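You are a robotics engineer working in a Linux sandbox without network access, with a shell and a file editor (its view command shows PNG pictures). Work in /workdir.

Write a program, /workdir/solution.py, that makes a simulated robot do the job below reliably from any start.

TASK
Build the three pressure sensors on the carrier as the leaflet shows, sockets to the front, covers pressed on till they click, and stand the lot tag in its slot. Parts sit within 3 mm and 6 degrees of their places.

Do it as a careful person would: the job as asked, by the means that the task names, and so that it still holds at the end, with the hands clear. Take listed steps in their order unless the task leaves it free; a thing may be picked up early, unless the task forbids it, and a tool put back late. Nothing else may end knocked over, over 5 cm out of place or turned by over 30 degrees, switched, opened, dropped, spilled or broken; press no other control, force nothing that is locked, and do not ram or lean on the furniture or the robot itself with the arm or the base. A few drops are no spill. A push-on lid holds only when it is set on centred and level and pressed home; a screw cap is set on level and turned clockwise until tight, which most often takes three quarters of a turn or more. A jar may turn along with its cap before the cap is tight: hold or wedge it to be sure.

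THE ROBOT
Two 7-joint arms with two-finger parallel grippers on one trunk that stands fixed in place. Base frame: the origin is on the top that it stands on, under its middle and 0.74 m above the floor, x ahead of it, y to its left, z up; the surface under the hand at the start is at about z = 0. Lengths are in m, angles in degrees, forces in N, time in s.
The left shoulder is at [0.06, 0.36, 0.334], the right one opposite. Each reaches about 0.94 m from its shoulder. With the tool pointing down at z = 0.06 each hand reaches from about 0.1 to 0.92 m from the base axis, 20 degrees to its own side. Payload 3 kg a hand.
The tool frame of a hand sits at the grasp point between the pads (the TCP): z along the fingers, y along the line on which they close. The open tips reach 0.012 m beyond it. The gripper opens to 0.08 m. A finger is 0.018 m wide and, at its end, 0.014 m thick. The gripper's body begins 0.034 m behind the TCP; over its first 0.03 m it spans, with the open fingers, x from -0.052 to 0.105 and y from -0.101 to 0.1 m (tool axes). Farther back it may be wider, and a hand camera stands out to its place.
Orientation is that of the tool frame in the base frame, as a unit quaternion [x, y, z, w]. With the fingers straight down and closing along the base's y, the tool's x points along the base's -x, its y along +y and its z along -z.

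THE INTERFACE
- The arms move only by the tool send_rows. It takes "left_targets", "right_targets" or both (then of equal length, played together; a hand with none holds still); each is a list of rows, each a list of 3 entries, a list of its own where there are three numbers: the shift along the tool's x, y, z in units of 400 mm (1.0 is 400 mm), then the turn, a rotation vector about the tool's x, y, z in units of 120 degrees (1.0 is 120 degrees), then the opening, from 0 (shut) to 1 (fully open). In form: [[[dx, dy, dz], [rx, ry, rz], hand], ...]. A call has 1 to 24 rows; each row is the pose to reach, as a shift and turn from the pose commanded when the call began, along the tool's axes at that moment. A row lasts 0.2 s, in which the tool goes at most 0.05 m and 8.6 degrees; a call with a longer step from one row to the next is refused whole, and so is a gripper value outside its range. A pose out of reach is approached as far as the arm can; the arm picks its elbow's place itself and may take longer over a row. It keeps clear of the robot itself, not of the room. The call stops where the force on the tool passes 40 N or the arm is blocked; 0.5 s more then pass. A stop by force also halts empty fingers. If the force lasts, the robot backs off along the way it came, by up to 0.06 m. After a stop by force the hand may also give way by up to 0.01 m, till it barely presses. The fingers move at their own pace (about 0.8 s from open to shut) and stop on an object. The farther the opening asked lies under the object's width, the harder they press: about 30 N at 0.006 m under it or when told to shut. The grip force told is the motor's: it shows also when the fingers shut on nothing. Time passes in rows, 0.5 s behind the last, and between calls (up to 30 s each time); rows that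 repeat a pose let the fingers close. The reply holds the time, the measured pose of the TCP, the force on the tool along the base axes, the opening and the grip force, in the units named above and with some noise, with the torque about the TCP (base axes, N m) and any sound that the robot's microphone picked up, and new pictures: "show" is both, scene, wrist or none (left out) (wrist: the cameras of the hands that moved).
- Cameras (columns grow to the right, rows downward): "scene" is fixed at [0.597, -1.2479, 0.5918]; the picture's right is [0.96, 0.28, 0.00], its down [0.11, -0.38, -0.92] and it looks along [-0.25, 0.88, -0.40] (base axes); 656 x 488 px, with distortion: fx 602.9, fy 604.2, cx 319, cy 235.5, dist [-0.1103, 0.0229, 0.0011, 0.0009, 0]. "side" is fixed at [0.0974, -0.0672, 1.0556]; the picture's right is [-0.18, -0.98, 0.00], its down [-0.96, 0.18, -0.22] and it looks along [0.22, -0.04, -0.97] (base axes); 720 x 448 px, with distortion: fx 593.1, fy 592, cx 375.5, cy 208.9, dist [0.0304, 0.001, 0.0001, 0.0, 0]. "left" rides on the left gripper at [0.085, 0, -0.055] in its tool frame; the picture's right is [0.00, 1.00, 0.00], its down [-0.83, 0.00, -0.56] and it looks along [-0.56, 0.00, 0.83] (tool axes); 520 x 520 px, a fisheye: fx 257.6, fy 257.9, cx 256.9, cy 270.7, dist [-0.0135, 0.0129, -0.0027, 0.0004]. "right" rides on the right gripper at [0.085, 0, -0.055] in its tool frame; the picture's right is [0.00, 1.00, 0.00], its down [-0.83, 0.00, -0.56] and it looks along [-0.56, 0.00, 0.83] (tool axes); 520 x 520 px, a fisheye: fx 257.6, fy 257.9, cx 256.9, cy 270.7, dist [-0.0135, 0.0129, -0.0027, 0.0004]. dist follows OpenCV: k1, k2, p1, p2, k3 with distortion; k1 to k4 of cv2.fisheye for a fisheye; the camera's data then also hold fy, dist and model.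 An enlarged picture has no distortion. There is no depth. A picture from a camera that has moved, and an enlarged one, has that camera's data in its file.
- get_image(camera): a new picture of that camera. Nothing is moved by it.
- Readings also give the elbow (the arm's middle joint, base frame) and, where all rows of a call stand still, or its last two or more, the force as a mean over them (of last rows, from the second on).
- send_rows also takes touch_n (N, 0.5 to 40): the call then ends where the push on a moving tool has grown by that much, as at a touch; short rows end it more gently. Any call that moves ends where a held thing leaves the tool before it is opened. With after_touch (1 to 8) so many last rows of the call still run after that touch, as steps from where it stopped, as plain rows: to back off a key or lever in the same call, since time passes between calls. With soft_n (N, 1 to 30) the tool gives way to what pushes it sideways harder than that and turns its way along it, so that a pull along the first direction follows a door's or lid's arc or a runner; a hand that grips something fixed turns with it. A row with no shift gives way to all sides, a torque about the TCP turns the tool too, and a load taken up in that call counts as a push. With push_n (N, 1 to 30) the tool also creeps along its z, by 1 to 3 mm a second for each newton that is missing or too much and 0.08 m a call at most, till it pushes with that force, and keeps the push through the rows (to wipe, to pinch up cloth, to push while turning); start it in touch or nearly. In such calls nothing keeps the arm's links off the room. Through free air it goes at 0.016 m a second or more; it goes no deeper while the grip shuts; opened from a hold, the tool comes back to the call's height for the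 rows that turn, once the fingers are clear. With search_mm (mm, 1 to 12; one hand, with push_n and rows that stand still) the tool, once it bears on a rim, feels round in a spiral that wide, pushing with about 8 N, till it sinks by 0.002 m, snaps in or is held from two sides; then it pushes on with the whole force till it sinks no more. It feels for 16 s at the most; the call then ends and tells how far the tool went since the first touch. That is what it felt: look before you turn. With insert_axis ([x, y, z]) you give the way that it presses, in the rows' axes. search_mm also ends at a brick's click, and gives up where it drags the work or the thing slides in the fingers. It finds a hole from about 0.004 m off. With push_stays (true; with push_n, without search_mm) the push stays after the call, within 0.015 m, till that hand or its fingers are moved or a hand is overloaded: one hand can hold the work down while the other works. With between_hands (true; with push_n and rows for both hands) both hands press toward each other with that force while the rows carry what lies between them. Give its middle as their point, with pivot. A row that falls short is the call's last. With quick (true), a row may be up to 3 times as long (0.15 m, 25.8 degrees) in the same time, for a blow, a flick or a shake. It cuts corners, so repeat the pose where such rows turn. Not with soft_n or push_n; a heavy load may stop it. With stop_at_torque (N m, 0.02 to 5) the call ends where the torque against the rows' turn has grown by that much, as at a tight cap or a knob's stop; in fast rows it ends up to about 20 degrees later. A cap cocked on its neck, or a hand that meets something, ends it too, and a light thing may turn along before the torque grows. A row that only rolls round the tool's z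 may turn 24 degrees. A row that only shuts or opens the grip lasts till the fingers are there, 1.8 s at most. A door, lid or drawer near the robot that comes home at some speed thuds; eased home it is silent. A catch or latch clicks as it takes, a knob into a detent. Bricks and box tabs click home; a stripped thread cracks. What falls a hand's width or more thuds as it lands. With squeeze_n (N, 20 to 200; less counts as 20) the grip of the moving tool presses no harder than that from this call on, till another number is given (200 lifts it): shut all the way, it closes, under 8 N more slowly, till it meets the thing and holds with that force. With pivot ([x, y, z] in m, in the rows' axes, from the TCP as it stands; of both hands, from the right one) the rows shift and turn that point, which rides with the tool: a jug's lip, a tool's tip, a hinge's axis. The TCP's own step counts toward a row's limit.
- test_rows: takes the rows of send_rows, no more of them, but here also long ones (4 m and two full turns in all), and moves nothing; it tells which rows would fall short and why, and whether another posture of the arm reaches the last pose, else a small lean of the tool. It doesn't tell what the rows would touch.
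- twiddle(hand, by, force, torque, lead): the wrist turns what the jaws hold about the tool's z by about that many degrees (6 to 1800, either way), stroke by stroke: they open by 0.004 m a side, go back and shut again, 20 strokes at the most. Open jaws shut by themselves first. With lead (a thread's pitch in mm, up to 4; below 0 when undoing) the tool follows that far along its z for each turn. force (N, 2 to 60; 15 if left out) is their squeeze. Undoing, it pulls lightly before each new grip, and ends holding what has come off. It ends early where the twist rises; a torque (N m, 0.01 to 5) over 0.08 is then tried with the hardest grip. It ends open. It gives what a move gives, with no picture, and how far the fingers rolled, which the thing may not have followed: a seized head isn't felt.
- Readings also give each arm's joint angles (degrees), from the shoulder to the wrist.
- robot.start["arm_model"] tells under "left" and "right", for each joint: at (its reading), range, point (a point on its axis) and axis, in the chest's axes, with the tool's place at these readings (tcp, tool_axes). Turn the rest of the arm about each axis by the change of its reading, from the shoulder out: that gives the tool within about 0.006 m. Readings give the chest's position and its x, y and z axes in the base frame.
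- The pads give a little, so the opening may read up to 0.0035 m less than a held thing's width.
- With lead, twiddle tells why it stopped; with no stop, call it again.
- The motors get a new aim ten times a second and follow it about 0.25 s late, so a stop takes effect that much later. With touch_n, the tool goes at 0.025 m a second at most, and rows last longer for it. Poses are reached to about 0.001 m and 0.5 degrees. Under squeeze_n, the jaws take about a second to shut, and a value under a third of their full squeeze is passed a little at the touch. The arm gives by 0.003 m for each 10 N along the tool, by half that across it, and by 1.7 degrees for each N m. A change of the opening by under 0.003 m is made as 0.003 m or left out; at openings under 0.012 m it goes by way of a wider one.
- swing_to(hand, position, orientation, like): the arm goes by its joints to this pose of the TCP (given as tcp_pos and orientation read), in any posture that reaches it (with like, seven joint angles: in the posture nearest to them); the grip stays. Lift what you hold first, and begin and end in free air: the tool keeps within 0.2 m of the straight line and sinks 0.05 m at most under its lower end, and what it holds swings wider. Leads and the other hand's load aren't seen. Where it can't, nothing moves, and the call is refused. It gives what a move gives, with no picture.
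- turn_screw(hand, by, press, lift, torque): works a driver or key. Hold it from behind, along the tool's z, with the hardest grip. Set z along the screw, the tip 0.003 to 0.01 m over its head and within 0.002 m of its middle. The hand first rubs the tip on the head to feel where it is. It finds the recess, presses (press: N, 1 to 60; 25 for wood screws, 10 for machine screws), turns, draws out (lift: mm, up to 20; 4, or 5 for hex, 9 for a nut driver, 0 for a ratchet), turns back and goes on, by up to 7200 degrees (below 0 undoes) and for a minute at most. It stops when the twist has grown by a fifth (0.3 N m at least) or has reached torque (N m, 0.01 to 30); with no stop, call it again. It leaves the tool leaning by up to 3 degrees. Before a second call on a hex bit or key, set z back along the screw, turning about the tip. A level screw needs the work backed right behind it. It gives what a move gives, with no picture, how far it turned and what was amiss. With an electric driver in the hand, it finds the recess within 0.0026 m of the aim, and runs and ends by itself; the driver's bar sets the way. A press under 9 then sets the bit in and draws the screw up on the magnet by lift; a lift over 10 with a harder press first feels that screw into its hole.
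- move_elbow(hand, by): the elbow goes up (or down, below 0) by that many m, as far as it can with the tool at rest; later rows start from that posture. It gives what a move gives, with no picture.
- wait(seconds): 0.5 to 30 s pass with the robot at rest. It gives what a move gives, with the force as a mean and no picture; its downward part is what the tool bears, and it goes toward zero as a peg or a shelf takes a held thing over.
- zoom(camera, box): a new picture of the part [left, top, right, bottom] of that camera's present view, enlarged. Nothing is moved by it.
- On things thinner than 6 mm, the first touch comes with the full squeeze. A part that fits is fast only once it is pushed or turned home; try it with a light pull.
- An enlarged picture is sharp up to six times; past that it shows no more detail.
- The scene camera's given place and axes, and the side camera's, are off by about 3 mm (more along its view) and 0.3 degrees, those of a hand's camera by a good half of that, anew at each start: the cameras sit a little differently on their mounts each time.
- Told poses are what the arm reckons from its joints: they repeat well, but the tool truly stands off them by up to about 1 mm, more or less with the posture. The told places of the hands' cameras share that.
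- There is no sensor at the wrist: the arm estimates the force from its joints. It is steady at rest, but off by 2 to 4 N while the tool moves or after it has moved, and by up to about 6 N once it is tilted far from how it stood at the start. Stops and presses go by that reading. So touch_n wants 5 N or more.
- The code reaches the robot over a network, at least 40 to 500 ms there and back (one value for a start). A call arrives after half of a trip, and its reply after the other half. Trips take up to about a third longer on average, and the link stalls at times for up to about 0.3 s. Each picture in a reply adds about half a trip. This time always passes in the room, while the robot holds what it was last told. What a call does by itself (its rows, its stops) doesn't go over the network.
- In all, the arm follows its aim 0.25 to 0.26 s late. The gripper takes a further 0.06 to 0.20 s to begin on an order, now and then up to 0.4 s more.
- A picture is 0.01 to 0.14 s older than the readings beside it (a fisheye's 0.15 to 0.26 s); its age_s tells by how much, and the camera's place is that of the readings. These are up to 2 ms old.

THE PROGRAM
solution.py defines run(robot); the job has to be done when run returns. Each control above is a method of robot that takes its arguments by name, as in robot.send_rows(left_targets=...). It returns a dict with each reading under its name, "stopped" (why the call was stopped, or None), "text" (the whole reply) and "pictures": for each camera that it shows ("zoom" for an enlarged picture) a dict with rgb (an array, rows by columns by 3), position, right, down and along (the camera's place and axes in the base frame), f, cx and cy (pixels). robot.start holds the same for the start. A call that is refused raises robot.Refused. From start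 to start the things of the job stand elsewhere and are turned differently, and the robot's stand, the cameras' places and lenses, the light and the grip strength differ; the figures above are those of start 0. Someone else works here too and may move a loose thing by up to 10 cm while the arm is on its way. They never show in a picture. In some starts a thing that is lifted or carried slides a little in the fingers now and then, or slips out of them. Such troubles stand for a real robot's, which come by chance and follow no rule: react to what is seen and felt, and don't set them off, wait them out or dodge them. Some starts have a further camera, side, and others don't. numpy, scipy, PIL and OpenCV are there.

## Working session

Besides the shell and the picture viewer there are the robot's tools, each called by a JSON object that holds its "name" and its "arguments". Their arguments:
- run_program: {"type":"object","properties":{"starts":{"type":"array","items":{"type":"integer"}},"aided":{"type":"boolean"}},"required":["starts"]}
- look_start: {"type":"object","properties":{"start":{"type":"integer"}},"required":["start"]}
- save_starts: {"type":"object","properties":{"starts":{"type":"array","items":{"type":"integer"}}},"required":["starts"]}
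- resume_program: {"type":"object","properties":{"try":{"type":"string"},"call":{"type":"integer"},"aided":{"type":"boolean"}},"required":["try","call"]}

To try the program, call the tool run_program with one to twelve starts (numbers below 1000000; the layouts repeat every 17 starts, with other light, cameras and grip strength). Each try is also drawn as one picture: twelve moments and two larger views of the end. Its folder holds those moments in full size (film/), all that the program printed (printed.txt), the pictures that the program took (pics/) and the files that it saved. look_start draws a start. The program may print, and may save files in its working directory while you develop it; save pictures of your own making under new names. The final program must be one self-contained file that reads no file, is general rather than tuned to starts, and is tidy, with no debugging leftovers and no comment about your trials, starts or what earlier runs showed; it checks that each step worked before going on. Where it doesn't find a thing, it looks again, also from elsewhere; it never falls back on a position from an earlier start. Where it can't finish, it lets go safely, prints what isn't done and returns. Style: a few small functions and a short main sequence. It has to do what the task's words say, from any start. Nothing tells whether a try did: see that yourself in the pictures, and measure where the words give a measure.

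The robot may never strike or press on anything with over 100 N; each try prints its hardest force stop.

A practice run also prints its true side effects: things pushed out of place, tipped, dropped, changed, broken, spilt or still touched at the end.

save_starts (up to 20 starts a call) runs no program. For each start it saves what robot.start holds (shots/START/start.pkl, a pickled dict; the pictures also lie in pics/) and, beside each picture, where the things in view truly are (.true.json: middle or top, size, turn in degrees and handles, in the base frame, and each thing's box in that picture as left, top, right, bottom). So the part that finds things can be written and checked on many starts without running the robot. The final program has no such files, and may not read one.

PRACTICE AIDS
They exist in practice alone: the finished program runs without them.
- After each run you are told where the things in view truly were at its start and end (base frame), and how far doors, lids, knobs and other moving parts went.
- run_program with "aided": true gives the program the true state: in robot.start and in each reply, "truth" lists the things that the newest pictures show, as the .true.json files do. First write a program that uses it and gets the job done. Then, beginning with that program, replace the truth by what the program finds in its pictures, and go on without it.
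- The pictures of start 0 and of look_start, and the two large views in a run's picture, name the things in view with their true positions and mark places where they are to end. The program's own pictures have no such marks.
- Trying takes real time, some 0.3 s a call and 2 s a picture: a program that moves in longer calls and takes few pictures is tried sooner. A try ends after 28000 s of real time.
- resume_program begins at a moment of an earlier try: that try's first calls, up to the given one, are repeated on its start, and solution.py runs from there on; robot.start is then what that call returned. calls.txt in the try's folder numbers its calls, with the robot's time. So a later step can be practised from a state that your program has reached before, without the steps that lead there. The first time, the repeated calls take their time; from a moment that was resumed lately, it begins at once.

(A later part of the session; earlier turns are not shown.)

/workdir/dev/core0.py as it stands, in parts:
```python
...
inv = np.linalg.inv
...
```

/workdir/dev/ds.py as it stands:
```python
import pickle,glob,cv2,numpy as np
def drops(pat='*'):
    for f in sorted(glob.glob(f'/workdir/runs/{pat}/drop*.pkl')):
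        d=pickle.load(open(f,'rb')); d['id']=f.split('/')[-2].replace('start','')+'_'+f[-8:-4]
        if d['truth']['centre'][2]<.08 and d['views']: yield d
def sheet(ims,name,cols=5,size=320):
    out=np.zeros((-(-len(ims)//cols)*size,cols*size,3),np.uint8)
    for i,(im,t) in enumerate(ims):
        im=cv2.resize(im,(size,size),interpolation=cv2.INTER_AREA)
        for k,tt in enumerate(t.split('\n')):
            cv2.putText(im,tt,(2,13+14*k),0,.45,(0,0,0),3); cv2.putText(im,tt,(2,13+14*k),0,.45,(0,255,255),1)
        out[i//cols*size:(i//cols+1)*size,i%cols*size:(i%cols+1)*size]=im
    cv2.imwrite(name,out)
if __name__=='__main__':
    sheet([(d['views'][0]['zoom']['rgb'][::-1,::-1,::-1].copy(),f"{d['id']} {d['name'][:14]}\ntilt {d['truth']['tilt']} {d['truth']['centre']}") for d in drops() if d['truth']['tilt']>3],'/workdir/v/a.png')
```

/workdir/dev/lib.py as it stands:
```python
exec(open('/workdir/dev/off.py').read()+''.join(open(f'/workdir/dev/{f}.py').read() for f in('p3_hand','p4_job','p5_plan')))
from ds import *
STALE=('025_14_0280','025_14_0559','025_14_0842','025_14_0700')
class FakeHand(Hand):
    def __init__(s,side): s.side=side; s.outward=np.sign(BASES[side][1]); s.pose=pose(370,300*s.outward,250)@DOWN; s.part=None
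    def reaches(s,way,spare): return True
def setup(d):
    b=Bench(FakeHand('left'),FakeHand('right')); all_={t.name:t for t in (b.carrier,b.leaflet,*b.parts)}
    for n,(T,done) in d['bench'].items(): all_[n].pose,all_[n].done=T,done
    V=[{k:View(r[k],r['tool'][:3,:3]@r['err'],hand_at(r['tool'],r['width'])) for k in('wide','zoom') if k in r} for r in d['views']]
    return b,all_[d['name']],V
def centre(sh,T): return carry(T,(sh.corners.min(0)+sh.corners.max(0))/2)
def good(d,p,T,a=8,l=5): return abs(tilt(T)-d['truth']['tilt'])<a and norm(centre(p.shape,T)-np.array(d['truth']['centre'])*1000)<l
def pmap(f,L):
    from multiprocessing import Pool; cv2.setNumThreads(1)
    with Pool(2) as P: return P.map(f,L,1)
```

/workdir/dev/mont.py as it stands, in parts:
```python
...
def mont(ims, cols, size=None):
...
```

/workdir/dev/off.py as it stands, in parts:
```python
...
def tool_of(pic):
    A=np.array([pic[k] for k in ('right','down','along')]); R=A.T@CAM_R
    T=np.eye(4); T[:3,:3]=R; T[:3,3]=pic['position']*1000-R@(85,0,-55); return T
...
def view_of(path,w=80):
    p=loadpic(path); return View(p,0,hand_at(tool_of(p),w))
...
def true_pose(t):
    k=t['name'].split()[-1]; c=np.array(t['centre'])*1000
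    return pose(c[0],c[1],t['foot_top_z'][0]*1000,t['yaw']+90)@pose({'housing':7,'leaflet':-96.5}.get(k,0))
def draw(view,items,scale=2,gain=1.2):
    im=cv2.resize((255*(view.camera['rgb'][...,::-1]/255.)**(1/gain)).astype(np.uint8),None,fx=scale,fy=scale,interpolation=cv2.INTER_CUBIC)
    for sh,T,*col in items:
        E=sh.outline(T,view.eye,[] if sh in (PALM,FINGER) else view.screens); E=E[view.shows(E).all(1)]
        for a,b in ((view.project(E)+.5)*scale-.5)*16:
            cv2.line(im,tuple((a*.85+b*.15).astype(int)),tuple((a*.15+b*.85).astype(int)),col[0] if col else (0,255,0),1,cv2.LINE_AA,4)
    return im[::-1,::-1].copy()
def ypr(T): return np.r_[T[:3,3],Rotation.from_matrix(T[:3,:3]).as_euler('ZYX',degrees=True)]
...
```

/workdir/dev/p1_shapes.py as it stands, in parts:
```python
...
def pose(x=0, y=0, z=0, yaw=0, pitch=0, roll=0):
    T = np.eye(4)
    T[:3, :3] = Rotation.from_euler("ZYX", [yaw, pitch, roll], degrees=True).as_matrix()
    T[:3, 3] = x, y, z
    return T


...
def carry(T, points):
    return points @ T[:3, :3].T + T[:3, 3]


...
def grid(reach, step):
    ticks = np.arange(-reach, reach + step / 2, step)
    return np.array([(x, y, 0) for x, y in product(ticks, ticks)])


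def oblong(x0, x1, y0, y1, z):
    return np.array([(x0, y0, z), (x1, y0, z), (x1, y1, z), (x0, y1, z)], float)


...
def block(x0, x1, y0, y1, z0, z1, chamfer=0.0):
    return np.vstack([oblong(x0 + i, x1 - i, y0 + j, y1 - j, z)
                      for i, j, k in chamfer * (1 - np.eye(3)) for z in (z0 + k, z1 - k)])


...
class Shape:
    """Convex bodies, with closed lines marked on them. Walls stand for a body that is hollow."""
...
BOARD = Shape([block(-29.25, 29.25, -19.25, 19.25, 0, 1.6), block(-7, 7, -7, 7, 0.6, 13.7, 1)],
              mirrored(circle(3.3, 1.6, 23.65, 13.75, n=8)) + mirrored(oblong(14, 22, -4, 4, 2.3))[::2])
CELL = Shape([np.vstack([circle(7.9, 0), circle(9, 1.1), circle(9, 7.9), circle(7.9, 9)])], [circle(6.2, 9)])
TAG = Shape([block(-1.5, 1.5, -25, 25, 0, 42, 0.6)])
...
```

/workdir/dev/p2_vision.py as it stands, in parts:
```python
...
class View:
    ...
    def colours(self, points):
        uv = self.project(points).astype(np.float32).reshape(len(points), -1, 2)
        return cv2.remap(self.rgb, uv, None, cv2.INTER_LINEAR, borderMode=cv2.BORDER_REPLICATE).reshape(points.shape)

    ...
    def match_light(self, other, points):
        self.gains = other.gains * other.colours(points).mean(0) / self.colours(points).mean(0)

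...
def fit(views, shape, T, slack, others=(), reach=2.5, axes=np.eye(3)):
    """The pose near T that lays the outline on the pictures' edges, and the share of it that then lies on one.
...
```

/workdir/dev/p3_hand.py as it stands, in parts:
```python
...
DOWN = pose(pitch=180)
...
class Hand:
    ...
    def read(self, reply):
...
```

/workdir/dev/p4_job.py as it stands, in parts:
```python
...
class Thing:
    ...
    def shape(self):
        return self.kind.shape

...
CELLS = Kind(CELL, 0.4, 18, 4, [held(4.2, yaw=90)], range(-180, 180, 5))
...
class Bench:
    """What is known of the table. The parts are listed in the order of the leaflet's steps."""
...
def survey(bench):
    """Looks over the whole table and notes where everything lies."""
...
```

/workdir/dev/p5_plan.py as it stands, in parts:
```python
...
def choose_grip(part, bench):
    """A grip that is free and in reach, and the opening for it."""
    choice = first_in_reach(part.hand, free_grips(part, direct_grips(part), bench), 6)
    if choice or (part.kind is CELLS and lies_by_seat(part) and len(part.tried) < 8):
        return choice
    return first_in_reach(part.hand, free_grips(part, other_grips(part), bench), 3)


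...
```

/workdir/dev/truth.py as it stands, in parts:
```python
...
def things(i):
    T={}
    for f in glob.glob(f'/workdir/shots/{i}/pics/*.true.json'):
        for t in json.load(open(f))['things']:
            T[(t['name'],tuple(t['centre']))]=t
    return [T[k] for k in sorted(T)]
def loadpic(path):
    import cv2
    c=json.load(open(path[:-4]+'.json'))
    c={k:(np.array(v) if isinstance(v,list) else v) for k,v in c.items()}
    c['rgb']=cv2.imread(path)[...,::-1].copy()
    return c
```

View /workdir/runs/027_start2/film.png

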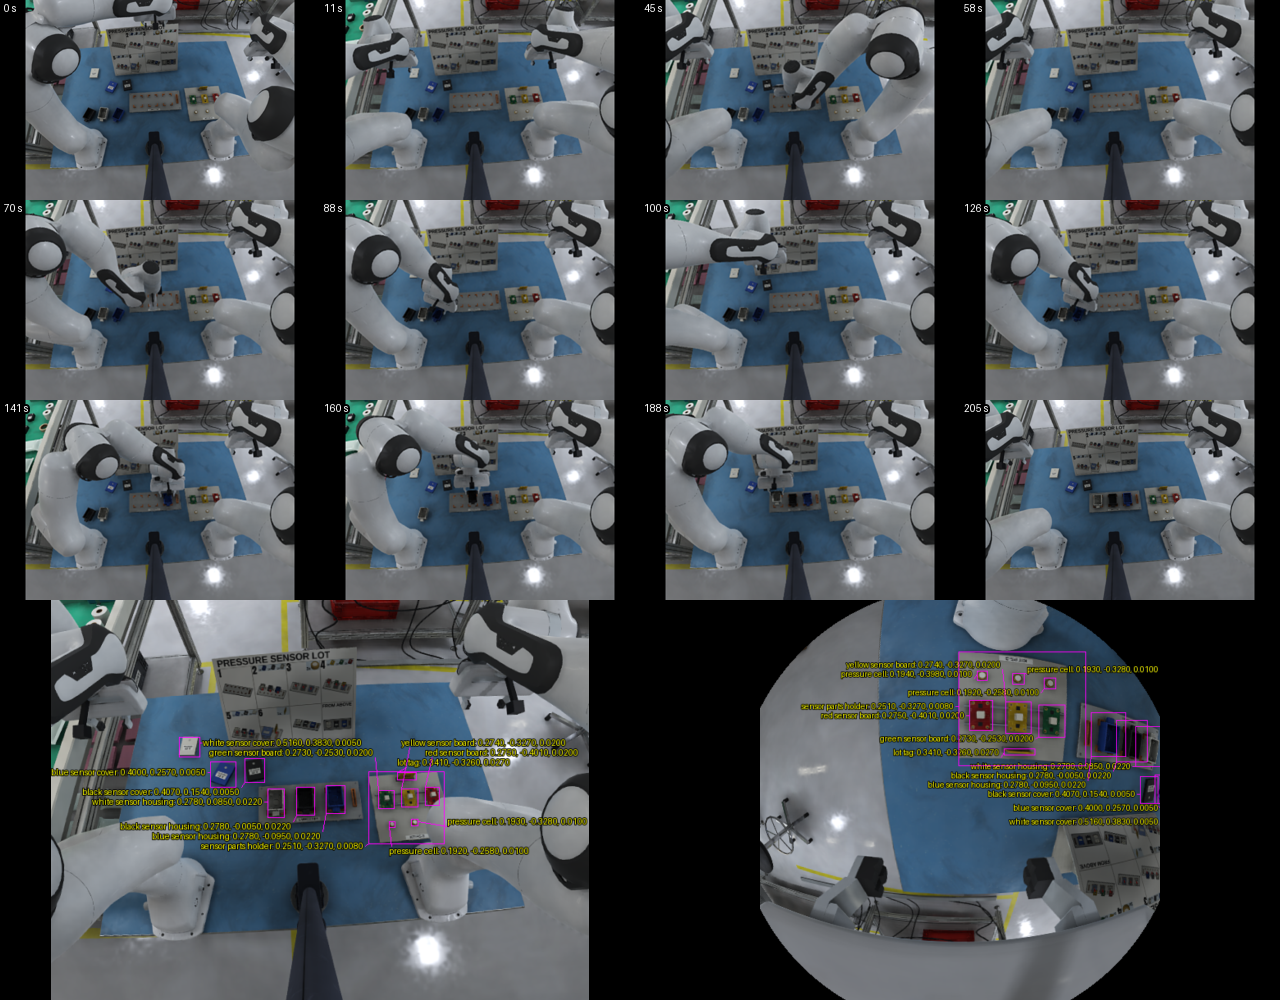

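```bash
cd /workdir; cat dev/truth.py; ls -d runs/02[1-7]* | tr '\n' ' '; ls runs/027_start2/pics | head -12; ls shots | tr '\n' ' '; python3 - <<'E'
import pickle
d=pickle.load(open('/workdir/runs/027_start2/rec0059.pkl','rb'))
for t in d['truth']: print({k:v for k,v in t.items() if k not in('box','boxes')})
E
```

```text
import json,glob,pickle,numpy as np
def things(i):
    T={}
    for f in glob.glob(f'/workdir/shots/{i}/pics/*.true.json'):
        for t in json.load(open(f))['things']:
            T[(t['name'],tuple(t['centre']))]=t
    return [T[k] for k in sorted(T)]
def loadpic(path):
    import cv2
    c=json.load(open(path[:-4]+'.json'))
    c={k:(np.array(v) if isinstance(v,list) else v) for k,v in c.items()}
    c['rgb']=cv2.imread(path)[...,::-1].copy()
    return c
runs/021_start2 runs/021_start3 runs/021_start4 runs/021_start6 runs/022_start2 runs/023_start2 runs/024_start10 runs/024_start2 runs/024_start3 runs/024_start5 runs/024_start7 runs/024_start8 runs/025_start0 runs/025_start1 runs/025_start11 runs/025_start12 runs/025_start13 runs/025_start14 runs/025_start15 runs/025_start16 runs/025_start9 runs/026_start10 runs/026_start3 runs/027_start0 runs/027_start1 runs/027_start2 000_left.json
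000_left.png
000_right.json
000_right.png
000_scene.json
000_scene.png
000_side.json
000_side.png
006_right.json
006_right.png
012_left.json
012_left.png
0 1 10 11 12 13 14 15 16 2 3 4 5 6 7 8 9 {'name': 'lot tag', 'centre': [0.341, -0.326, 0.027], 'size': [0.05, 0.003, 0.042], 'yaw': -89.0, 'tilt': 0, 'foot_top_z': [0.006, 0.048]}
{'name': 'white sensor housing', 'centre': [0.211, 0.295, 0.014], 'size': [0.048, 0.082, 0.028], 'yaw': -100.0, 'tilt': 0, 'foot_top_z': [0.0, 0.028]}
{'name': 'pressure cell', 'centre': [0.192, -0.258, 0.01], 'size': [0.018, 0.018, 0.009], 'yaw': -89.0, 'tilt': 0, 'foot_top_z': [0.006, 0.015]}
{'name': 'red sensor board', 'centre': [0.275, -0.401, 0.02], 'size': [0.039, 0.059, 0.014], 'yaw': -89.0, 'tilt': 0, 'foot_top_z': [0.013, 0.027]}
{'name': 'black sensor housing', 'centre': [0.212, 0.382, 0.014], 'size': [0.048, 0.082, 0.028], 'yaw': -115.0, 'tilt': 0, 'foot_top_z': [0.0, 0.028]}
{'name': 'pressure cell', 'centre': [0.193, -0.328, 0.01], 'size': [0.018, 0.018, 0.009], 'yaw': -89.0, 'tilt': 0, 'foot_top_z': [0.006, 0.015]}
{'name': 'green sensor board', 'centre': [0.273, -0.253, 0.02], 'size': [0.039, 0.059, 0.014], 'yaw': -89.0, 'tilt': 0, 'foot_top_z': [0.013, 0.027]}
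{'name': 'blue sensor housing', 'centre': [0.203, 0.206, 0.014], 'size': [0.048, 0.082, 0.028], 'yaw': -113.0, 'tilt': 0, 'foot_top_z': [0.0, 0.028]}
{'name': 'pressure cell', 'centre': [0.194, -0.398, 0.01], 'size': [0.018, 0.018, 0.009], 'yaw': -89.0, 'tilt': 0, 'foot_top_z': [0.006, 0.015]}
{'name': 'yellow sensor board', 'centre': [0.274, -0.327, 0.02], 'size': [0.039, 0.059, 0.014], 'yaw': -89.0, 'tilt': 0, 'foot_top_z': [0.013, 0.027]}
{'name': 'white sensor cover', 'centre': [0.516, 0.383, 0.005], 'size': [0.055, 0.075, 0.01], 'yaw': -94.0, 'tilt': 0, 'foot_top_z': [0.0, 0.01]}
{'name': 'black sensor cover', 'centre': [0.407, 0.154, 0.005], 'size': [0.055, 0.075, 0.01], 'yaw': -82.0, 'tilt': 0, 'foot_top_z': [0.0, 0.01]}
{'name': 'blue sensor cover', 'centre': [0.4, 0.257, 0.005], 'size': [0.055, 0.075, 0.01], 'yaw': -115.0, 'tilt': 0, 'foot_top_z': [0.0, 0.01]}
{'name': 'sensor parts holder', 'centre': [0.251, -0.327, 0.008], 'size': [0.23, 0.22, 0.016], 'yaw': -89.0, 'tilt': 0, 'foot_top_z': [0.0, 0.016]}
{'name': 'leaflet', 'centre': [0.588, 0.029, 0.133], 'size': [0.42, 0.193, 0.265], 'yaw': -88.0, 'tilt': 0, 'foot_top_z': [0.0, 0.265]}
```

```bash
cd /workdir; cat > dev/t16.py <<'E'
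exec(open('/workdir/dev/lib.py').read())
class Eye(FakeHand):
    def __init__(s,side,views): super().__init__(side); s.views=views
    def swing(s,g): pass
    def look(s,*a): return s.views.pop(0)
def case(d):
    s=int(d.split('start')[1]); V=[view_of(f) for f in sorted(glob.glob(d+'/pics/*.png')) if '000_' not in f][:3]
    b=Bench(Eye('left',V),Eye('right',V)); t0=time.time(); survey(b); out=d[14:]+': '
    tr=things(s%17)
    for p in b.parts:
        k='cell' if p.kind is CELLS else p.name.split()[-1]
        c=[t for t in tr if t['name'].endswith(k) and (k in('cell','tag') or t['name'].startswith(p.paint))]
        if p.pose is None: out+=f'MISSING {p.name}; '; continue
        e=min((centre(p.shape,p.pose)-np.array(t['centre'])*1000 for t in c),key=norm)
        if norm(e)>6 or abs(e[2])>2: out+=f'OFF {p.name} {e.round()}; '
    for p in b.parts:
        if p.pose is None: continue
        g=choose_grip(p,b)
        if not g: out+=f'NOGRIP {p.name}; '
        elif not g[0].direct: out+=f'other {p.name[:12]} {Rotation.from_matrix((p.pose@g[0].tool@DOWN)[:3,:3]).as_euler("ZXY",degrees=True).round()}; '
        elif g[1]-g[0].width<19: out+=f'{p.name} +{g[1]-g[0].width:.0f}; '
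        p.pose=p.goal; p.done=True
    return out+f'{time.time()-t0:.0f}s'
if __name__=='__main__':
    for r in pmap(case,sorted(glob.glob('/workdir/runs/02[14567]_start*'))): print(r)
E
time OMP_NUM_THREADS=1 python3 dev/t16.py
```

```text
021_start2: OFF lot tag [-85. -31.   0.]; other cell of the  [60. -0. 45.]; other cell of the  [30. -0. 45.]; NOGRIP cell of the blue housing; other red board [ 1.  0. 30.]; other green board [ 1. -0. 30.]; other yellow board [ 1. -0. 30.]; 17s
021_start3: OFF lot tag [ 3.  1. -6.]; other cell of the  [-15.   0.  40.]; other cell of the  [-15.   0.  30.]; other cell of the  [15. -0. 35.]; other green board [18. -0. 20.]; other yellow board [18.  0. 20.]; 16s
021_start4: OFF white housing [-3. -6.  0.]; OFF yellow board [ -1. -10.  -0.]; OFF black cover [ 1. -7.  0.]; OFF lot tag [-46.  16.  -0.]; other cell of the  [15. -0. 35.]; other cell of the  [30. -0. 40.]; other cell of the  [-30.  -0.  45.]; other red board [ 4.  0. 30.]; other green board [ 4. -0. 20.]; other yellow board [ 5. -0. 30.]; 16s
021_start6: OFF lot tag [ 2. 11.  0.]; other cell of the  [15. -0. 45.]; other cell of the  [15.  0. 45.]; other cell of the  [-30.  -0.  35.]; other red board [-13.  -0.  30.]; other green board [-14.  -0.  30.]; other yellow board [-14.   0.  30.]; 17s
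024_start10: OFF lot tag [-8.  4.  0.]; other cell of the  [15. -0. 45.]; other cell of the  [30. -0. 25.]; other cell of the  [30. -0. 40.]; other red board [-4. -0. 30.]; other yellow board [-3.  0. 20.]; 16s
024_start2: OFF lot tag [-61.  21.   0.]; NOGRIP cell of the white housing; other cell of the  [60. -0. 45.]; other cell of the  [-30.   0.  45.]; other red board [ 1.  0. 30.]; other green board [ 1. -0. 30.]; other yellow board [-89.   0.  60.]; other lot tag [-1.  0. 30.]; 17s
024_start3: OFF lot tag [ 3.  1. -6.]; other cell of the  [-15.   0.  40.]; other cell of the  [-15.   0.  30.]; other cell of the  [15. -0. 35.]; other green board [19. -0. 20.]; other yellow board [18. -0. 20.]; 16s
024_start5: OFF cell of the white housing [2. 6. 0.]; OFF lot tag [ 7.  1. -6.]; other cell of the  [-15.   0.  30.]; other cell of the  [-15.  -0.  20.]; 17s
024_start7: other cell of the  [15. -0. 35.]; other cell of the  [15. -0. 45.]; other red board [-21.  -0.  30.]; 17s
024_start8: OFF lot tag [-5.  4.  0.]; other cell of the  [-15.   0.  25.]; other cell of the  [15. -0. 30.]; other cell of the  [15. -0. 30.]; 17s
025_start0: OFF lot tag [-6.  6.  0.]; black cover +12; 18s
025_start1: other cell of the  [15. -0. 35.]; other cell of the  [15. -0. 30.]; other cell of the  [15. -0. 25.]; 19s
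025_start11: OFF cell of the black housing [92. 35.  0.]; OFF lot tag [ 3. -1. -6.]; other cell of the  [-15.   0.  45.]; NOGRIP cell of the black housing; other green board [19.  0. 30.]; 20s
025_start12: other cell of the  [15. -0. 35.]; other cell of the  [15.  0. 25.]; other cell of the  [15. -0. 35.]; 18s
025_start13: OFF lot tag [ 3.  2. -6.]; other cell of the  [-15.   0.  40.]; other cell of the  [-15.  -0.  45.]; other cell of the  [60. -0. 45.]; other green board [27. -0. 30.]; other yellow board [27.  0. 30.]; other black cover [-91.  -0. -10.]; 20s
025_start14: other cell of the  [-15.   0.  20.]; 18s
025_start15: other cell of the  [15. -0. 35.]; other red board [-31.   0.  20.]; 19s
025_start16: OFF lot tag [ 4. -2. -6.]; other cell of the  [-15.   0.  35.]; other cell of the  [-15.  -0.  25.]; 19s
025_start9: OFF lot tag [-4.  5.  0.]; other cell of the  [15. -0. 25.]; other cell of the  [15. -0. 40.]; other cell of the  [15. -0. 45.]; other red board [-23.   0.  20.]; 18s
026_start10: OFF lot tag [-8.  4.  0.]; other cell of the  [15. -0. 45.]; other cell of the  [30. -0. 25.]; other cell of the  [30. -0. 40.]; other red board [-4. -0. 30.]; other yellow board [-3.  0. 20.]; 19s
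026_start3: OFF lot tag [ 3.  2. -6.]; other cell of the  [-15.   0.  30.]; other cell of the  [-15.   0.  40.]; other cell of the  [15. -0. 35.]; other green board [18. -0. 20.]; other yellow board [18.  0. 20.]; 17s
027_start0: OFF lot tag [-5.  6.  0.]; black cover +12; 16s
027_start1: OFF lot tag [  3. -11.  -6.]; other cell of the  [-15.   0.  35.]; other cell of the  [15. -0. 25.]; other cell of the  [15. -0. 30.]; 20s
027_start2: OFF lot tag [-61.  21.   0.]; NOGRIP cell of the white housing; other cell of the  [60. -0. 45.]; other cell of the  [-30.   0.  45.]; other red board [ 1.  0. 30.]; other green board [ 1. -0. 30.]; other yellow board [-90.  -0.  60.]; other lot tag [ 1.  0. 30.]; 19s
real	3m51.786s
user	7m7.230s
sys	0m13.308s
```

```bash
cd /workdir; cat > dev/t17.py <<'E'
exec(open('/workdir/dev/lib.py').read())
# colours of cell rims versus yellow things
def hsv(v,P):
    rgb=(v.colours(P)*v.gains).astype(np.float32).reshape(-1,1,3); return cv2.cvtColor(rgb,cv2.COLOR_RGB2HSV)[:,0]
for d in sorted(glob.glob('/workdir/runs/02[4567]_start*'))[::2]:
    s=int(d.split('start')[1]); v=[view_of(f) for f in sorted(glob.glob(d+'/pics/*.png')) if '000_' not in f][0]
    o=d[14:]+' '
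    for k,sh in(('cell',CELL),('yellow sensor board',BOARD),('tag',TAG)):
        H=np.vstack([hsv(v,carry(true_pose(t),sh.skin)) for t in things(s%17) if t['name'].endswith(k)])
        H=H[(H[:,0]>20)&(H[:,0]<70)&(H[:,1]>.15)]
        o+=f"{k[:4]} n{len(H)} h{np.percentile(H[:,0],[20,80]).round()} s{np.percentile(H[:,1],[20,50,90])} | " if len(H) else '- | '
    print(o)
E
OMP_NUM_THREADS=1 python3 dev/t17.py
```

```text
024_start10 cell n158 h[43. 44.] s[0.19 0.27 0.44] | yell n48 h[47. 48.] s[0.63 0.7  0.8 ] | tag n96 h[44. 47.] s[0.52 0.64 0.75] | 
024_start3 cell n205 h[40. 43.] s[0.21 0.26 0.39] | yell n53 h[46. 48.] s[0.68 0.79 0.87] | tag n96 h[44. 46.] s[0.62 0.75 0.84] | 
024_start7 cell n159 h[42. 45.] s[0.22 0.33 0.55] | yell n50 h[47. 49.] s[0.65 0.73 0.89] | tag n96 h[44. 48.] s[0.59 0.67 0.83] | 
025_start0 cell n203 h[42. 44.] s[0.21 0.3  0.4 ] | yell n58 h[46. 48.] s[0.64 0.75 0.83] | tag n82 h[44. 45.] s[0.42 0.78 0.9 ] | 
025_start11 cell n213 h[39. 42.] s[0.25 0.33 0.49] | yell n57 h[43. 46.] s[0.67 0.74 0.84] | tag n96 h[42. 44.] s[0.61 0.7  0.79] | 
025_start13 cell n196 h[40. 43.] s[0.19 0.23 0.34] | yell n51 h[46. 48.] s[0.68 0.75 0.89] | tag n96 h[44. 45.] s[0.63 0.72 0.86] | 
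025_start15 cell n182 h[43. 46.] s[0.21 0.32 0.55] | yell n55 h[47. 49.] s[0.7  0.78 0.86] | tag n93 h[44. 47.] s[0.39 0.66 0.84] | 
025_start9 cell n159 h[41. 43.] s[0.22 0.29 0.43] | yell n54 h[46. 48.] s[0.69 0.78 0.88] | tag n96 h[43. 47.] s[0.59 0.71 0.84] | 
026_start3 cell n207 h[40. 42.] s[0.2  0.25 0.39] | yell n52 h[46. 48.] s[0.72 0.79 0.87] | tag n96 h[43. 45.] s[0.59 0.75 0.84] | 
027_start1 cell n113 h[39. 43.] s[0.18 0.22 0.33] | yell n55 h[44. 46.] s[0.38 0.68 0.84] | tag n96 h[42. 45.] s[0.35 0.64 0.92] | 
```

```bash
cd /workdir; cat > dev/t18.py <<'E'
exec(open('/workdir/dev/lib.py').read())
for s in range(17):
    tr=things(s); h=[t for t in tr if 'holder' in t['name']][0]; H=pose(*np.array(h['centre'][:2])*1000,0,h['yaw']+90); o=f"{s} {ypr(H)[[0,1,3]]} {h['size']} "
    for k in('cell','board','tag'):
        P=sorted([tuple(carry(inv(H),np.array(t['centre'])*1000)[:2].round().astype(int).tolist())+(int(t['yaw']-h['yaw']),) for t in tr if t['name'].endswith(k)],key=lambda p:p[1]); o+=f'{P} '
    print(o)
E
python3 dev/t18.py; ls runs/027_start1/pics | tail -60 | grep png | tr '\n' ' '
```

```text
0 [ 388. -404.    1.] [0.23, 0.22, 0.016] [(-57, -71, 0), (-58, -1, 0), (-58, 69, 0)] [(24, -74, 0), (23, 0, 0), (22, 74, 0)] [(90, 0, 0)] 
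1 [ 330. -274.    3.] [0.23, 0.22, 0.016] [(-58, -70, 0), (-58, 0, 0), (-58, 70, 0)] [(23, -73, 0), (23, 1, 0), (22, 74, 0)] [(89, 1, 0)] 
2 [ 251. -327.    1.] [0.23, 0.22, 0.016] [(-58, -70, 0), (-58, 0, 0), (-58, 70, 0)] [(23, -74, 0), (23, 0, 0), (23, 74, 0)] [(90, -1, 0)] 
3 [ 300. -341.   18.] [0.23, 0.22, 0.016] [(-58, -71, 0), (-58, -1, 0), (-58, 69, 0)] [(23, -74, 0), (23, 0, 0), (23, 74, 0)] [(90, 0, 0)] 
4 [ 254. -343.    4.] [0.23, 0.22, 0.016] [(-58, -69, 0), (-57, 0, 0), (-57, 70, 0)] [(23, -74, 0), (23, 0, 0), (23, 75, 0)] [(90, 0, 0)] 
5 [ 359. -432.   20.] [0.23, 0.22, 0.016] [(-58, -69, 0), (-58, 1, 0), (-59, 70, 0)] [(22, -74, 0), (22, 0, 0), (23, 75, 0)] [(89, -1, 0)] 
6 [ 259. -371.  -14.] [0.23, 0.22, 0.016] [(-58, -71, 0), (-57, -1, 0), (-58, 69, 0)] [(24, -74, 0), (24, 0, 0), (23, 74, 0)] [(91, 0, 0)] 
7 [ 305. -274.  -22.] [0.23, 0.22, 0.016] [(-58, -71, 0), (-58, -1, 0), (-59, 69, 0)] [(23, -74, 0), (22, 0, 0), (22, 74, 0)] [(89, 0, 0)] 
8 [ 338. -328.    9.] [0.23, 0.22, 0.016] [(-58, -70, 0), (-58, 0, 0), (-58, 70, 0)] [(23, -73, 0), (23, 0, 0), (23, 74, 0)] [(90, 0, 0)] 
9 [ 308. -356.  -23.] [0.23, 0.22, 0.016] [(-58, -70, 0), (-58, -1, 0), (-58, 70, 0)] [(23, -74, 0), (23, 0, 0), (23, 74, 0)] [(90, 0, 0)] 
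10 [ 282. -251.   -4.] [0.23, 0.22, 0.016] [(-58, -70, 0), (-58, 0, 0), (-59, 70, 0)] [(23, -74, 0), (23, 1, 0), (22, 74, 0)] [(90, 0, 0)] 
11 [ 301. -450.   20.] [0.23, 0.22, 0.016] [(-58, -69, 0), (-58, 1, 0), (-57, 71, 0)] [(22, -74, 0), (23, 0, 0), (24, 74, 0)] [(90, -1, 0)] 
12 [ 317. -271.   27.] [0.23, 0.22, 0.016] [(-59, -69, 0), (-58, 0, 0), (-58, 71, 0)] [(22, -73, 0), (23, 1, 0), (23, 75, 0)] [(90, 0, 0)] 
13 [ 275. -306.   27.] [0.23, 0.22, 0.016] [(-59, -70, 0), (-58, 0, 0), (-58, 70, 0)] [(23, -74, 0), (23, -1, 0), (24, 73, 0)] [(90, -1, 0)] 
14 [ 382. -260.   -4.] [0.23, 0.22, 0.016] [(-58, -70, 0), (-58, 0, 0), (-58, 70, 0)] [(23, -75, 0), (23, 0, 0), (23, 74, 0)] [(90, 0, 0)] 
15 [ 343. -254.  -31.] [0.23, 0.22, 0.016] [(-58, -70, 0), (-57, 0, 0), (-57, 70, 0)] [(23, -74, 0), (23, 0, 0), (23, 74, 0)] [(90, 0, 0)] 
16 [ 340. -463.   16.] [0.23, 0.22, 0.016] [(-58, -70, 0), (-58, 0, 0), (-58, 71, 0)] [(22, -74, 0), (23, 0, 0), (23, 74, 0)] [(90, 0, 0)] 
381_zoom.png 388_zoom.png 392_right.png 405_right.png 408_zoom.png 411_zoom.png 413_right.png 417_zoom.png 420_zoom.png 422_right.png 426_right.png 435_zoom.png 442_zoom.png 449_left.png 457_zoom.png 464_zoom.png 478_left.png 486_zoom.png 493_zoom.png 507_left.png 515_zoom.png 522_zoom.png 537_right.png 545_right.png 548_zoom.png 551_zoom.png 553_right.png 557_right.png 564_zoom.png 572_zoom.png 
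```

```bash
cd /workdir; rm -f v/a.png; python3 dev/mont.py v/a.png 3 520 1 runs/027_start1/pics/{537_right,545_right,548_zoom,551_zoom,553_right,557_right}.png; cat dev/mont.py
```

```text
import sys, cv2, numpy as np
def mont(ims, cols, size=None):
    if size: ims=[cv2.resize(i,(size,int(size*i.shape[0]/i.shape[1])),interpolation=cv2.INTER_AREA if size<i.shape[1] else cv2.INTER_CUBIC) for i in ims]
    h=max(i.shape[0] for i in ims); w=max(i.shape[1] for i in ims)
    rows=(len(ims)+cols-1)//cols
    out=np.zeros((rows*h,cols*w,3),np.uint8)
    for k,i in enumerate(ims):
        if i.ndim==2: i=cv2.cvtColor(i,cv2.COLOR_GRAY2BGR)
        out[k//cols*h:k//cols*h+i.shape[0],k%cols*w:k%cols*w+i.shape[1]]=i
    return out
if __name__=='__main__':
    out,cols,size,rot=sys.argv[1],int(sys.argv[2]),int(sys.argv[3]),int(sys.argv[4])
    ims=[]
    for f in sys.argv[5:]:
        i=cv2.imread(f)
        if rot: i=i[::-1,::-1].copy()
        cv2.putText(i,f.split('/')[-1][:-4],(4,14),0,0.45,(0,255,255),1)
        ims.append(i)
    cv2.imwrite(out,mont(ims,cols,size))
```

View /workdir/v/a.png

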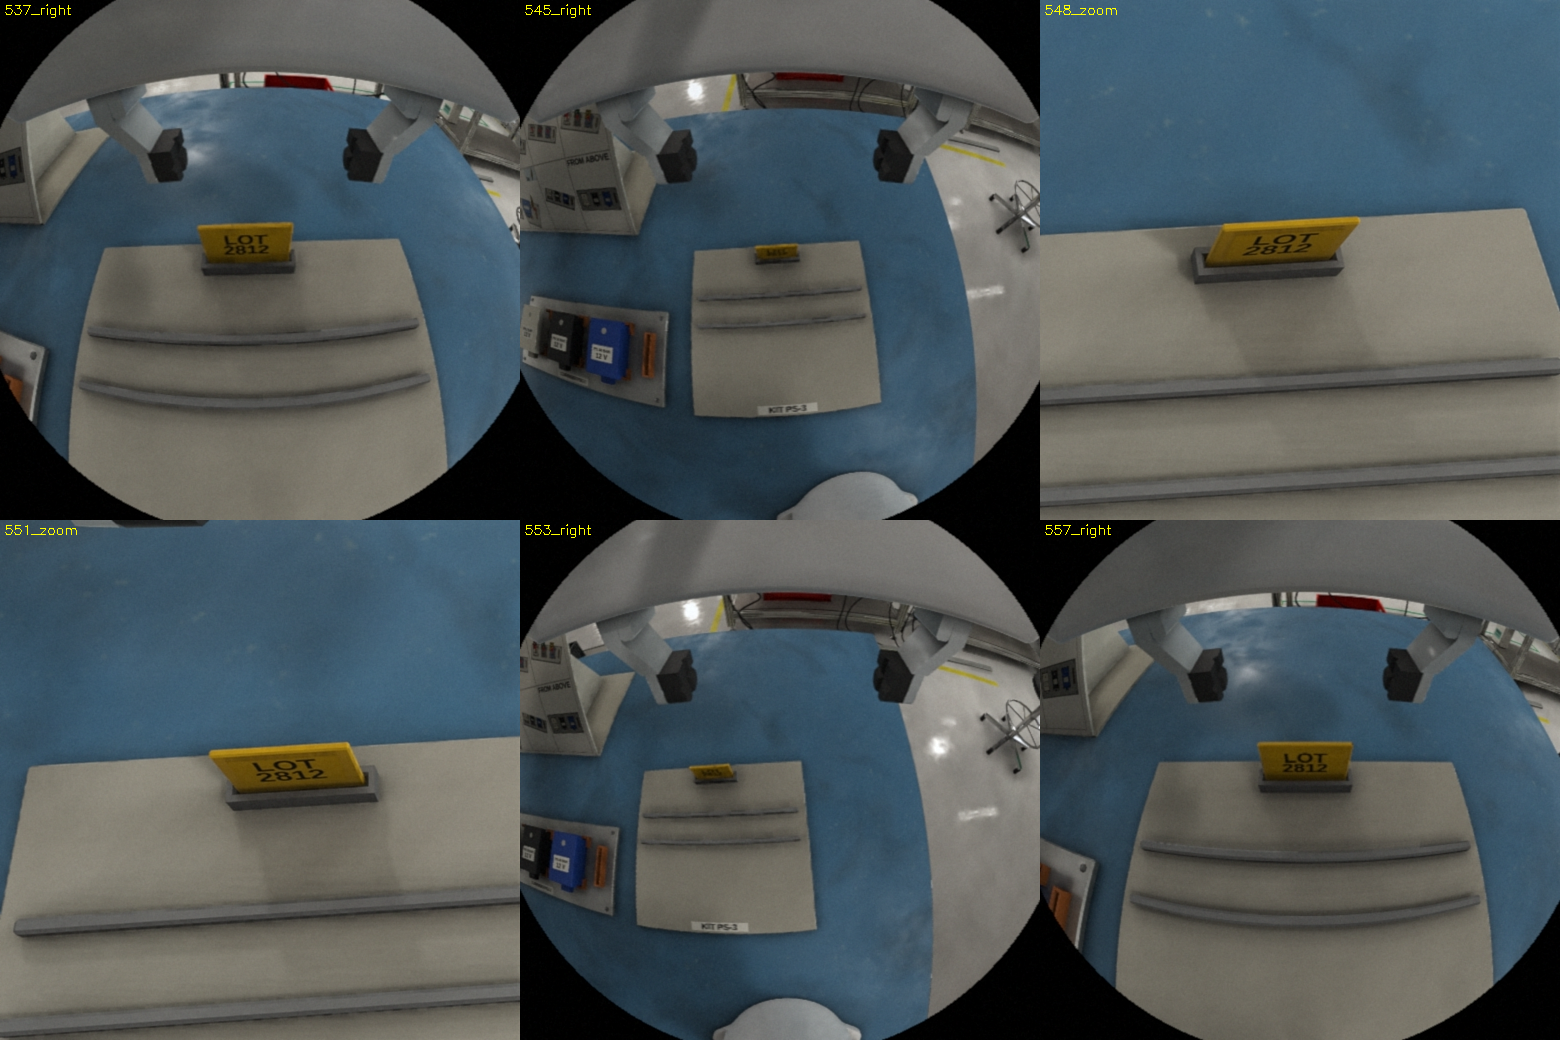

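```bash
cd /workdir; cat > dev/t19.py <<'E'
exec(open('/workdir/dev/lib.py').read())
V=[view_of(f'/workdir/runs/027_start1/pics/{n}.png') for n in('537_right','548_zoom','551_zoom','557_right','545_right','553_right')]
for v in V: v.eye=v.eye+tool_of(loadpic('/workdir/runs/027_start1/pics/537_right.png'))[:3,:3]@np.zeros(3)
def mk(r0=3,r1=43,rw=3,ry=107,px=6,py=29,pc=90,l0=-109,l1=-97,ly=33):
    return Shape([block(-110,110,-115,115,0,6),block(r0-rw,r0+rw,-ry,ry,6,13),block(r1-rw,r1+rw,-ry,ry,6,13),block(pc-px,pc+px,-py,py,6,16)],[oblong(l0,l1,-ly,ly,6)],piece=17)
H=mk(); T=pose(330,-274,0,3); tag=[(TAG,T@pose(90,0,6))]
for k in range(2): T,q=fit(V,H,T,(10,10,10,.1,.1,3),tag,3)
print(ypr(T),q)
P=dict(r0=3,r1=43,rw=3,ry=107,px=6,py=29,pc=90,l0=-109,l1=-97,ly=33)
for it in range(2):
  for k in P:
    sc=[(fit(V,mk(**{**P,k:P[k]+d}),T,(.3,.3,.3,.01,.01,.1),tag,1)[1],-abs(d),d) for d in(-3,-2,-1,-.5,0,.5,1,2,3) if P[k]+d>0 or k in('l0','l1','r0')]
    P[k]+=max(sc)[2]
  T,q=fit(V,mk(**P),T,(10,10,10,.1,.1,3),tag,2); print(P,q,ypr(T))
cv2.imwrite('/workdir/v/a.png',mont([draw(v,[(mk(**P),T)],1.5) for v in V[:4]],2,700))
E
rm -f v/a.png; OMP_NUM_THREADS=1 python3 dev/t19.py
```

```text
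[ 331.2  -277.73   -0.45    3.78    0.07   -0.03] 0.6096921017791163
{'r0': 0, 'r1': 41, 'rw': 3, 'ry': 104, 'px': 6, 'py': 29, 'pc': 90, 'l0': -110, 'l1': -96, 'ly': 35} 0.6775424633128796 [ 331.3  -277.67   -0.56    3.75    0.07   -0.05]
{'r0': 0, 'r1': 41, 'rw': 3, 'ry': 104, 'px': 6, 'py': 29, 'pc': 90, 'l0': -110, 'l1': -96, 'ly': 35} 0.6772197131463548 [ 331.3  -277.66   -0.55    3.75    0.08   -0.06]
```

View /workdir/v/a.png

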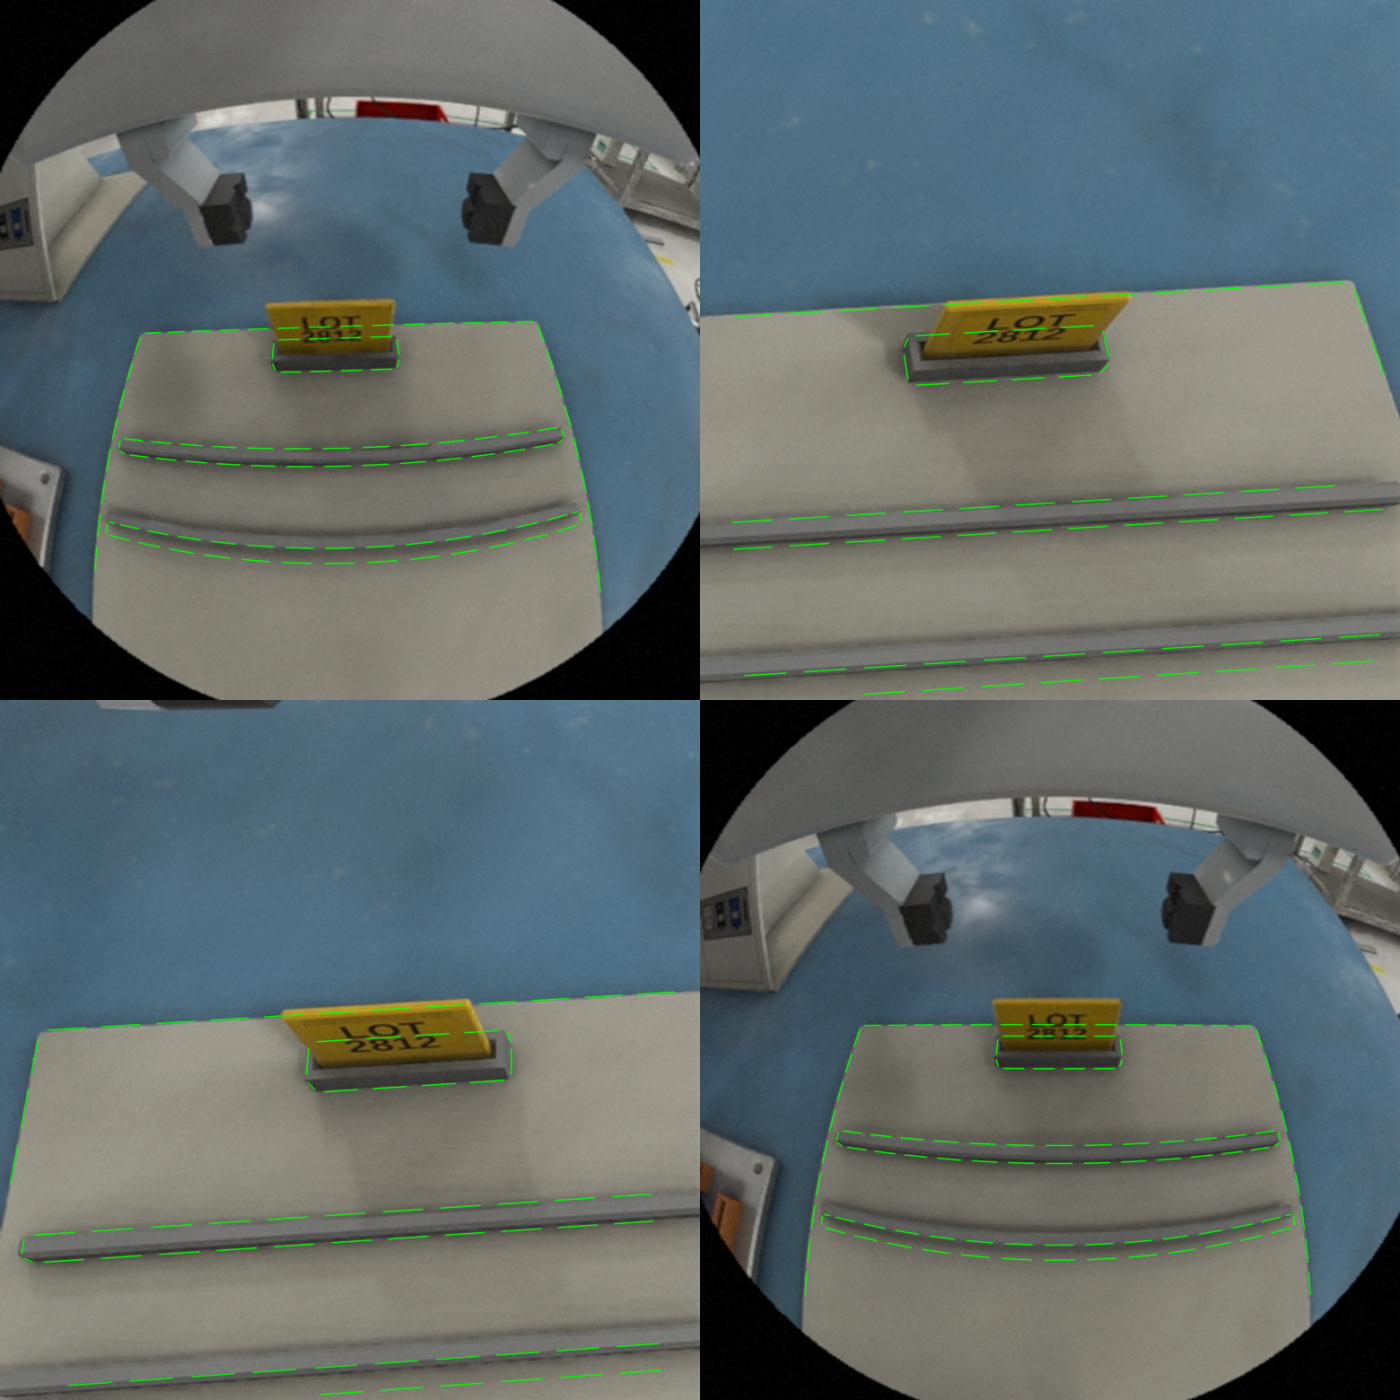

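```bash
cd /workdir; cat > dev/t17.py <<'E'
exec(open('/workdir/dev/lib.py').read())
def hsv(v,P):
    rgb=(v.colours(P)*v.gains).astype(np.float32).reshape(-1,1,3); return cv2.cvtColor(rgb,cv2.COLOR_RGB2HSV)[:,0]
R={i:T for _,i,T in pickle.load(open('/tmp/R2.pkl','rb'))}
for d in drops():
    if d['id'] not in R or not any(k in d['name'] for k in('cell','yellow','tag')): continue
    b,p,V=setup(d); v=V[-1]; T=R[d['id']]; v['zoom'].match_light(v['wide'],carry(T,p.shape.middle)+grid(30,3))
    A=hsv(v['zoom'],carry(T,p.shape.skin)); H=A[(A[:,0]>25)&(A[:,0]<65)&(A[:,1]>.2)]
    print(d['id'],d['name'][:17],d['truth']['tilt'],f"{len(H)/len(A):.2f} h{np.percentile(H[:,0],[20,80]).round()} s{np.percentile(H[:,1],[10,50,90])}" if len(H) else 0)
E
OMP_NUM_THREADS=1 python3 dev/t17.py | sort -k2,2
```

```text
025_0_0327 cell of the white 0 0.80 h[42. 43.] s[0.48 0.68 0.74]
025_12_0177 cell of the white 0 0.94 h[43. 44.] s[0.54 0.67 0.69]
025_12_0241 cell of the black 0 0.82 h[44. 45.] s[0.33 0.64 0.68]
025_12_0306 cell of the blue  0 0.91 h[42. 43.] s[0.48 0.69 0.72]
025_13_0188 cell of the black 0 0.88 h[43. 45.] s[0.38 0.66 0.71]
025_13_0242 cell of the blue  90 0.94 h[42. 43.] s[0.59 0.68 0.72]
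025_14_0185 cell of the white 180 0.96 h[44. 45.] s[0.57 0.69 0.7 ]
025_14_0208 cell of the blue  0 0.89 h[42. 43.] s[0.37 0.68 0.71]
025_1_0275 cell of the black 0 0.64 h[43. 44.] s[0.41 0.65 0.7 ]
025_9_0189 cell of the white 0 0.93 h[43. 44.] s[0.5  0.69 0.72]
025_9_0270 cell of the black 0 0.93 h[43. 44.] s[0.49 0.67 0.7 ]
025_0_0499 lot tag 0 0.88 h[44. 47.] s[0.77 0.83 0.87]
025_11_0312 lot tag 13 1.00 h[43. 45.] s[0.75 0.81 0.86]
025_12_0640 lot tag 0 1.00 h[43. 48.] s[0.62 0.73 0.82]
025_13_0469 lot tag 0 1.00 h[44. 48.] s[0.58 0.81 0.85]
025_15_0318 lot tag 0 1.00 h[44. 47.] s[0.64 0.77 0.88]
025_16_0450 lot tag 90 1.00 h[48. 49.] s[0.87 0.88 0.89]
025_1_0476 lot tag 0 1.00 h[44. 45.] s[0.77 0.83 0.87]
025_9_0762 lot tag 88 1.00 h[48. 49.] s[0.84 0.86 0.87]
025_12_0463 yellow board 0 0.78 h[46. 48.] s[0.27 0.84 0.87]
```

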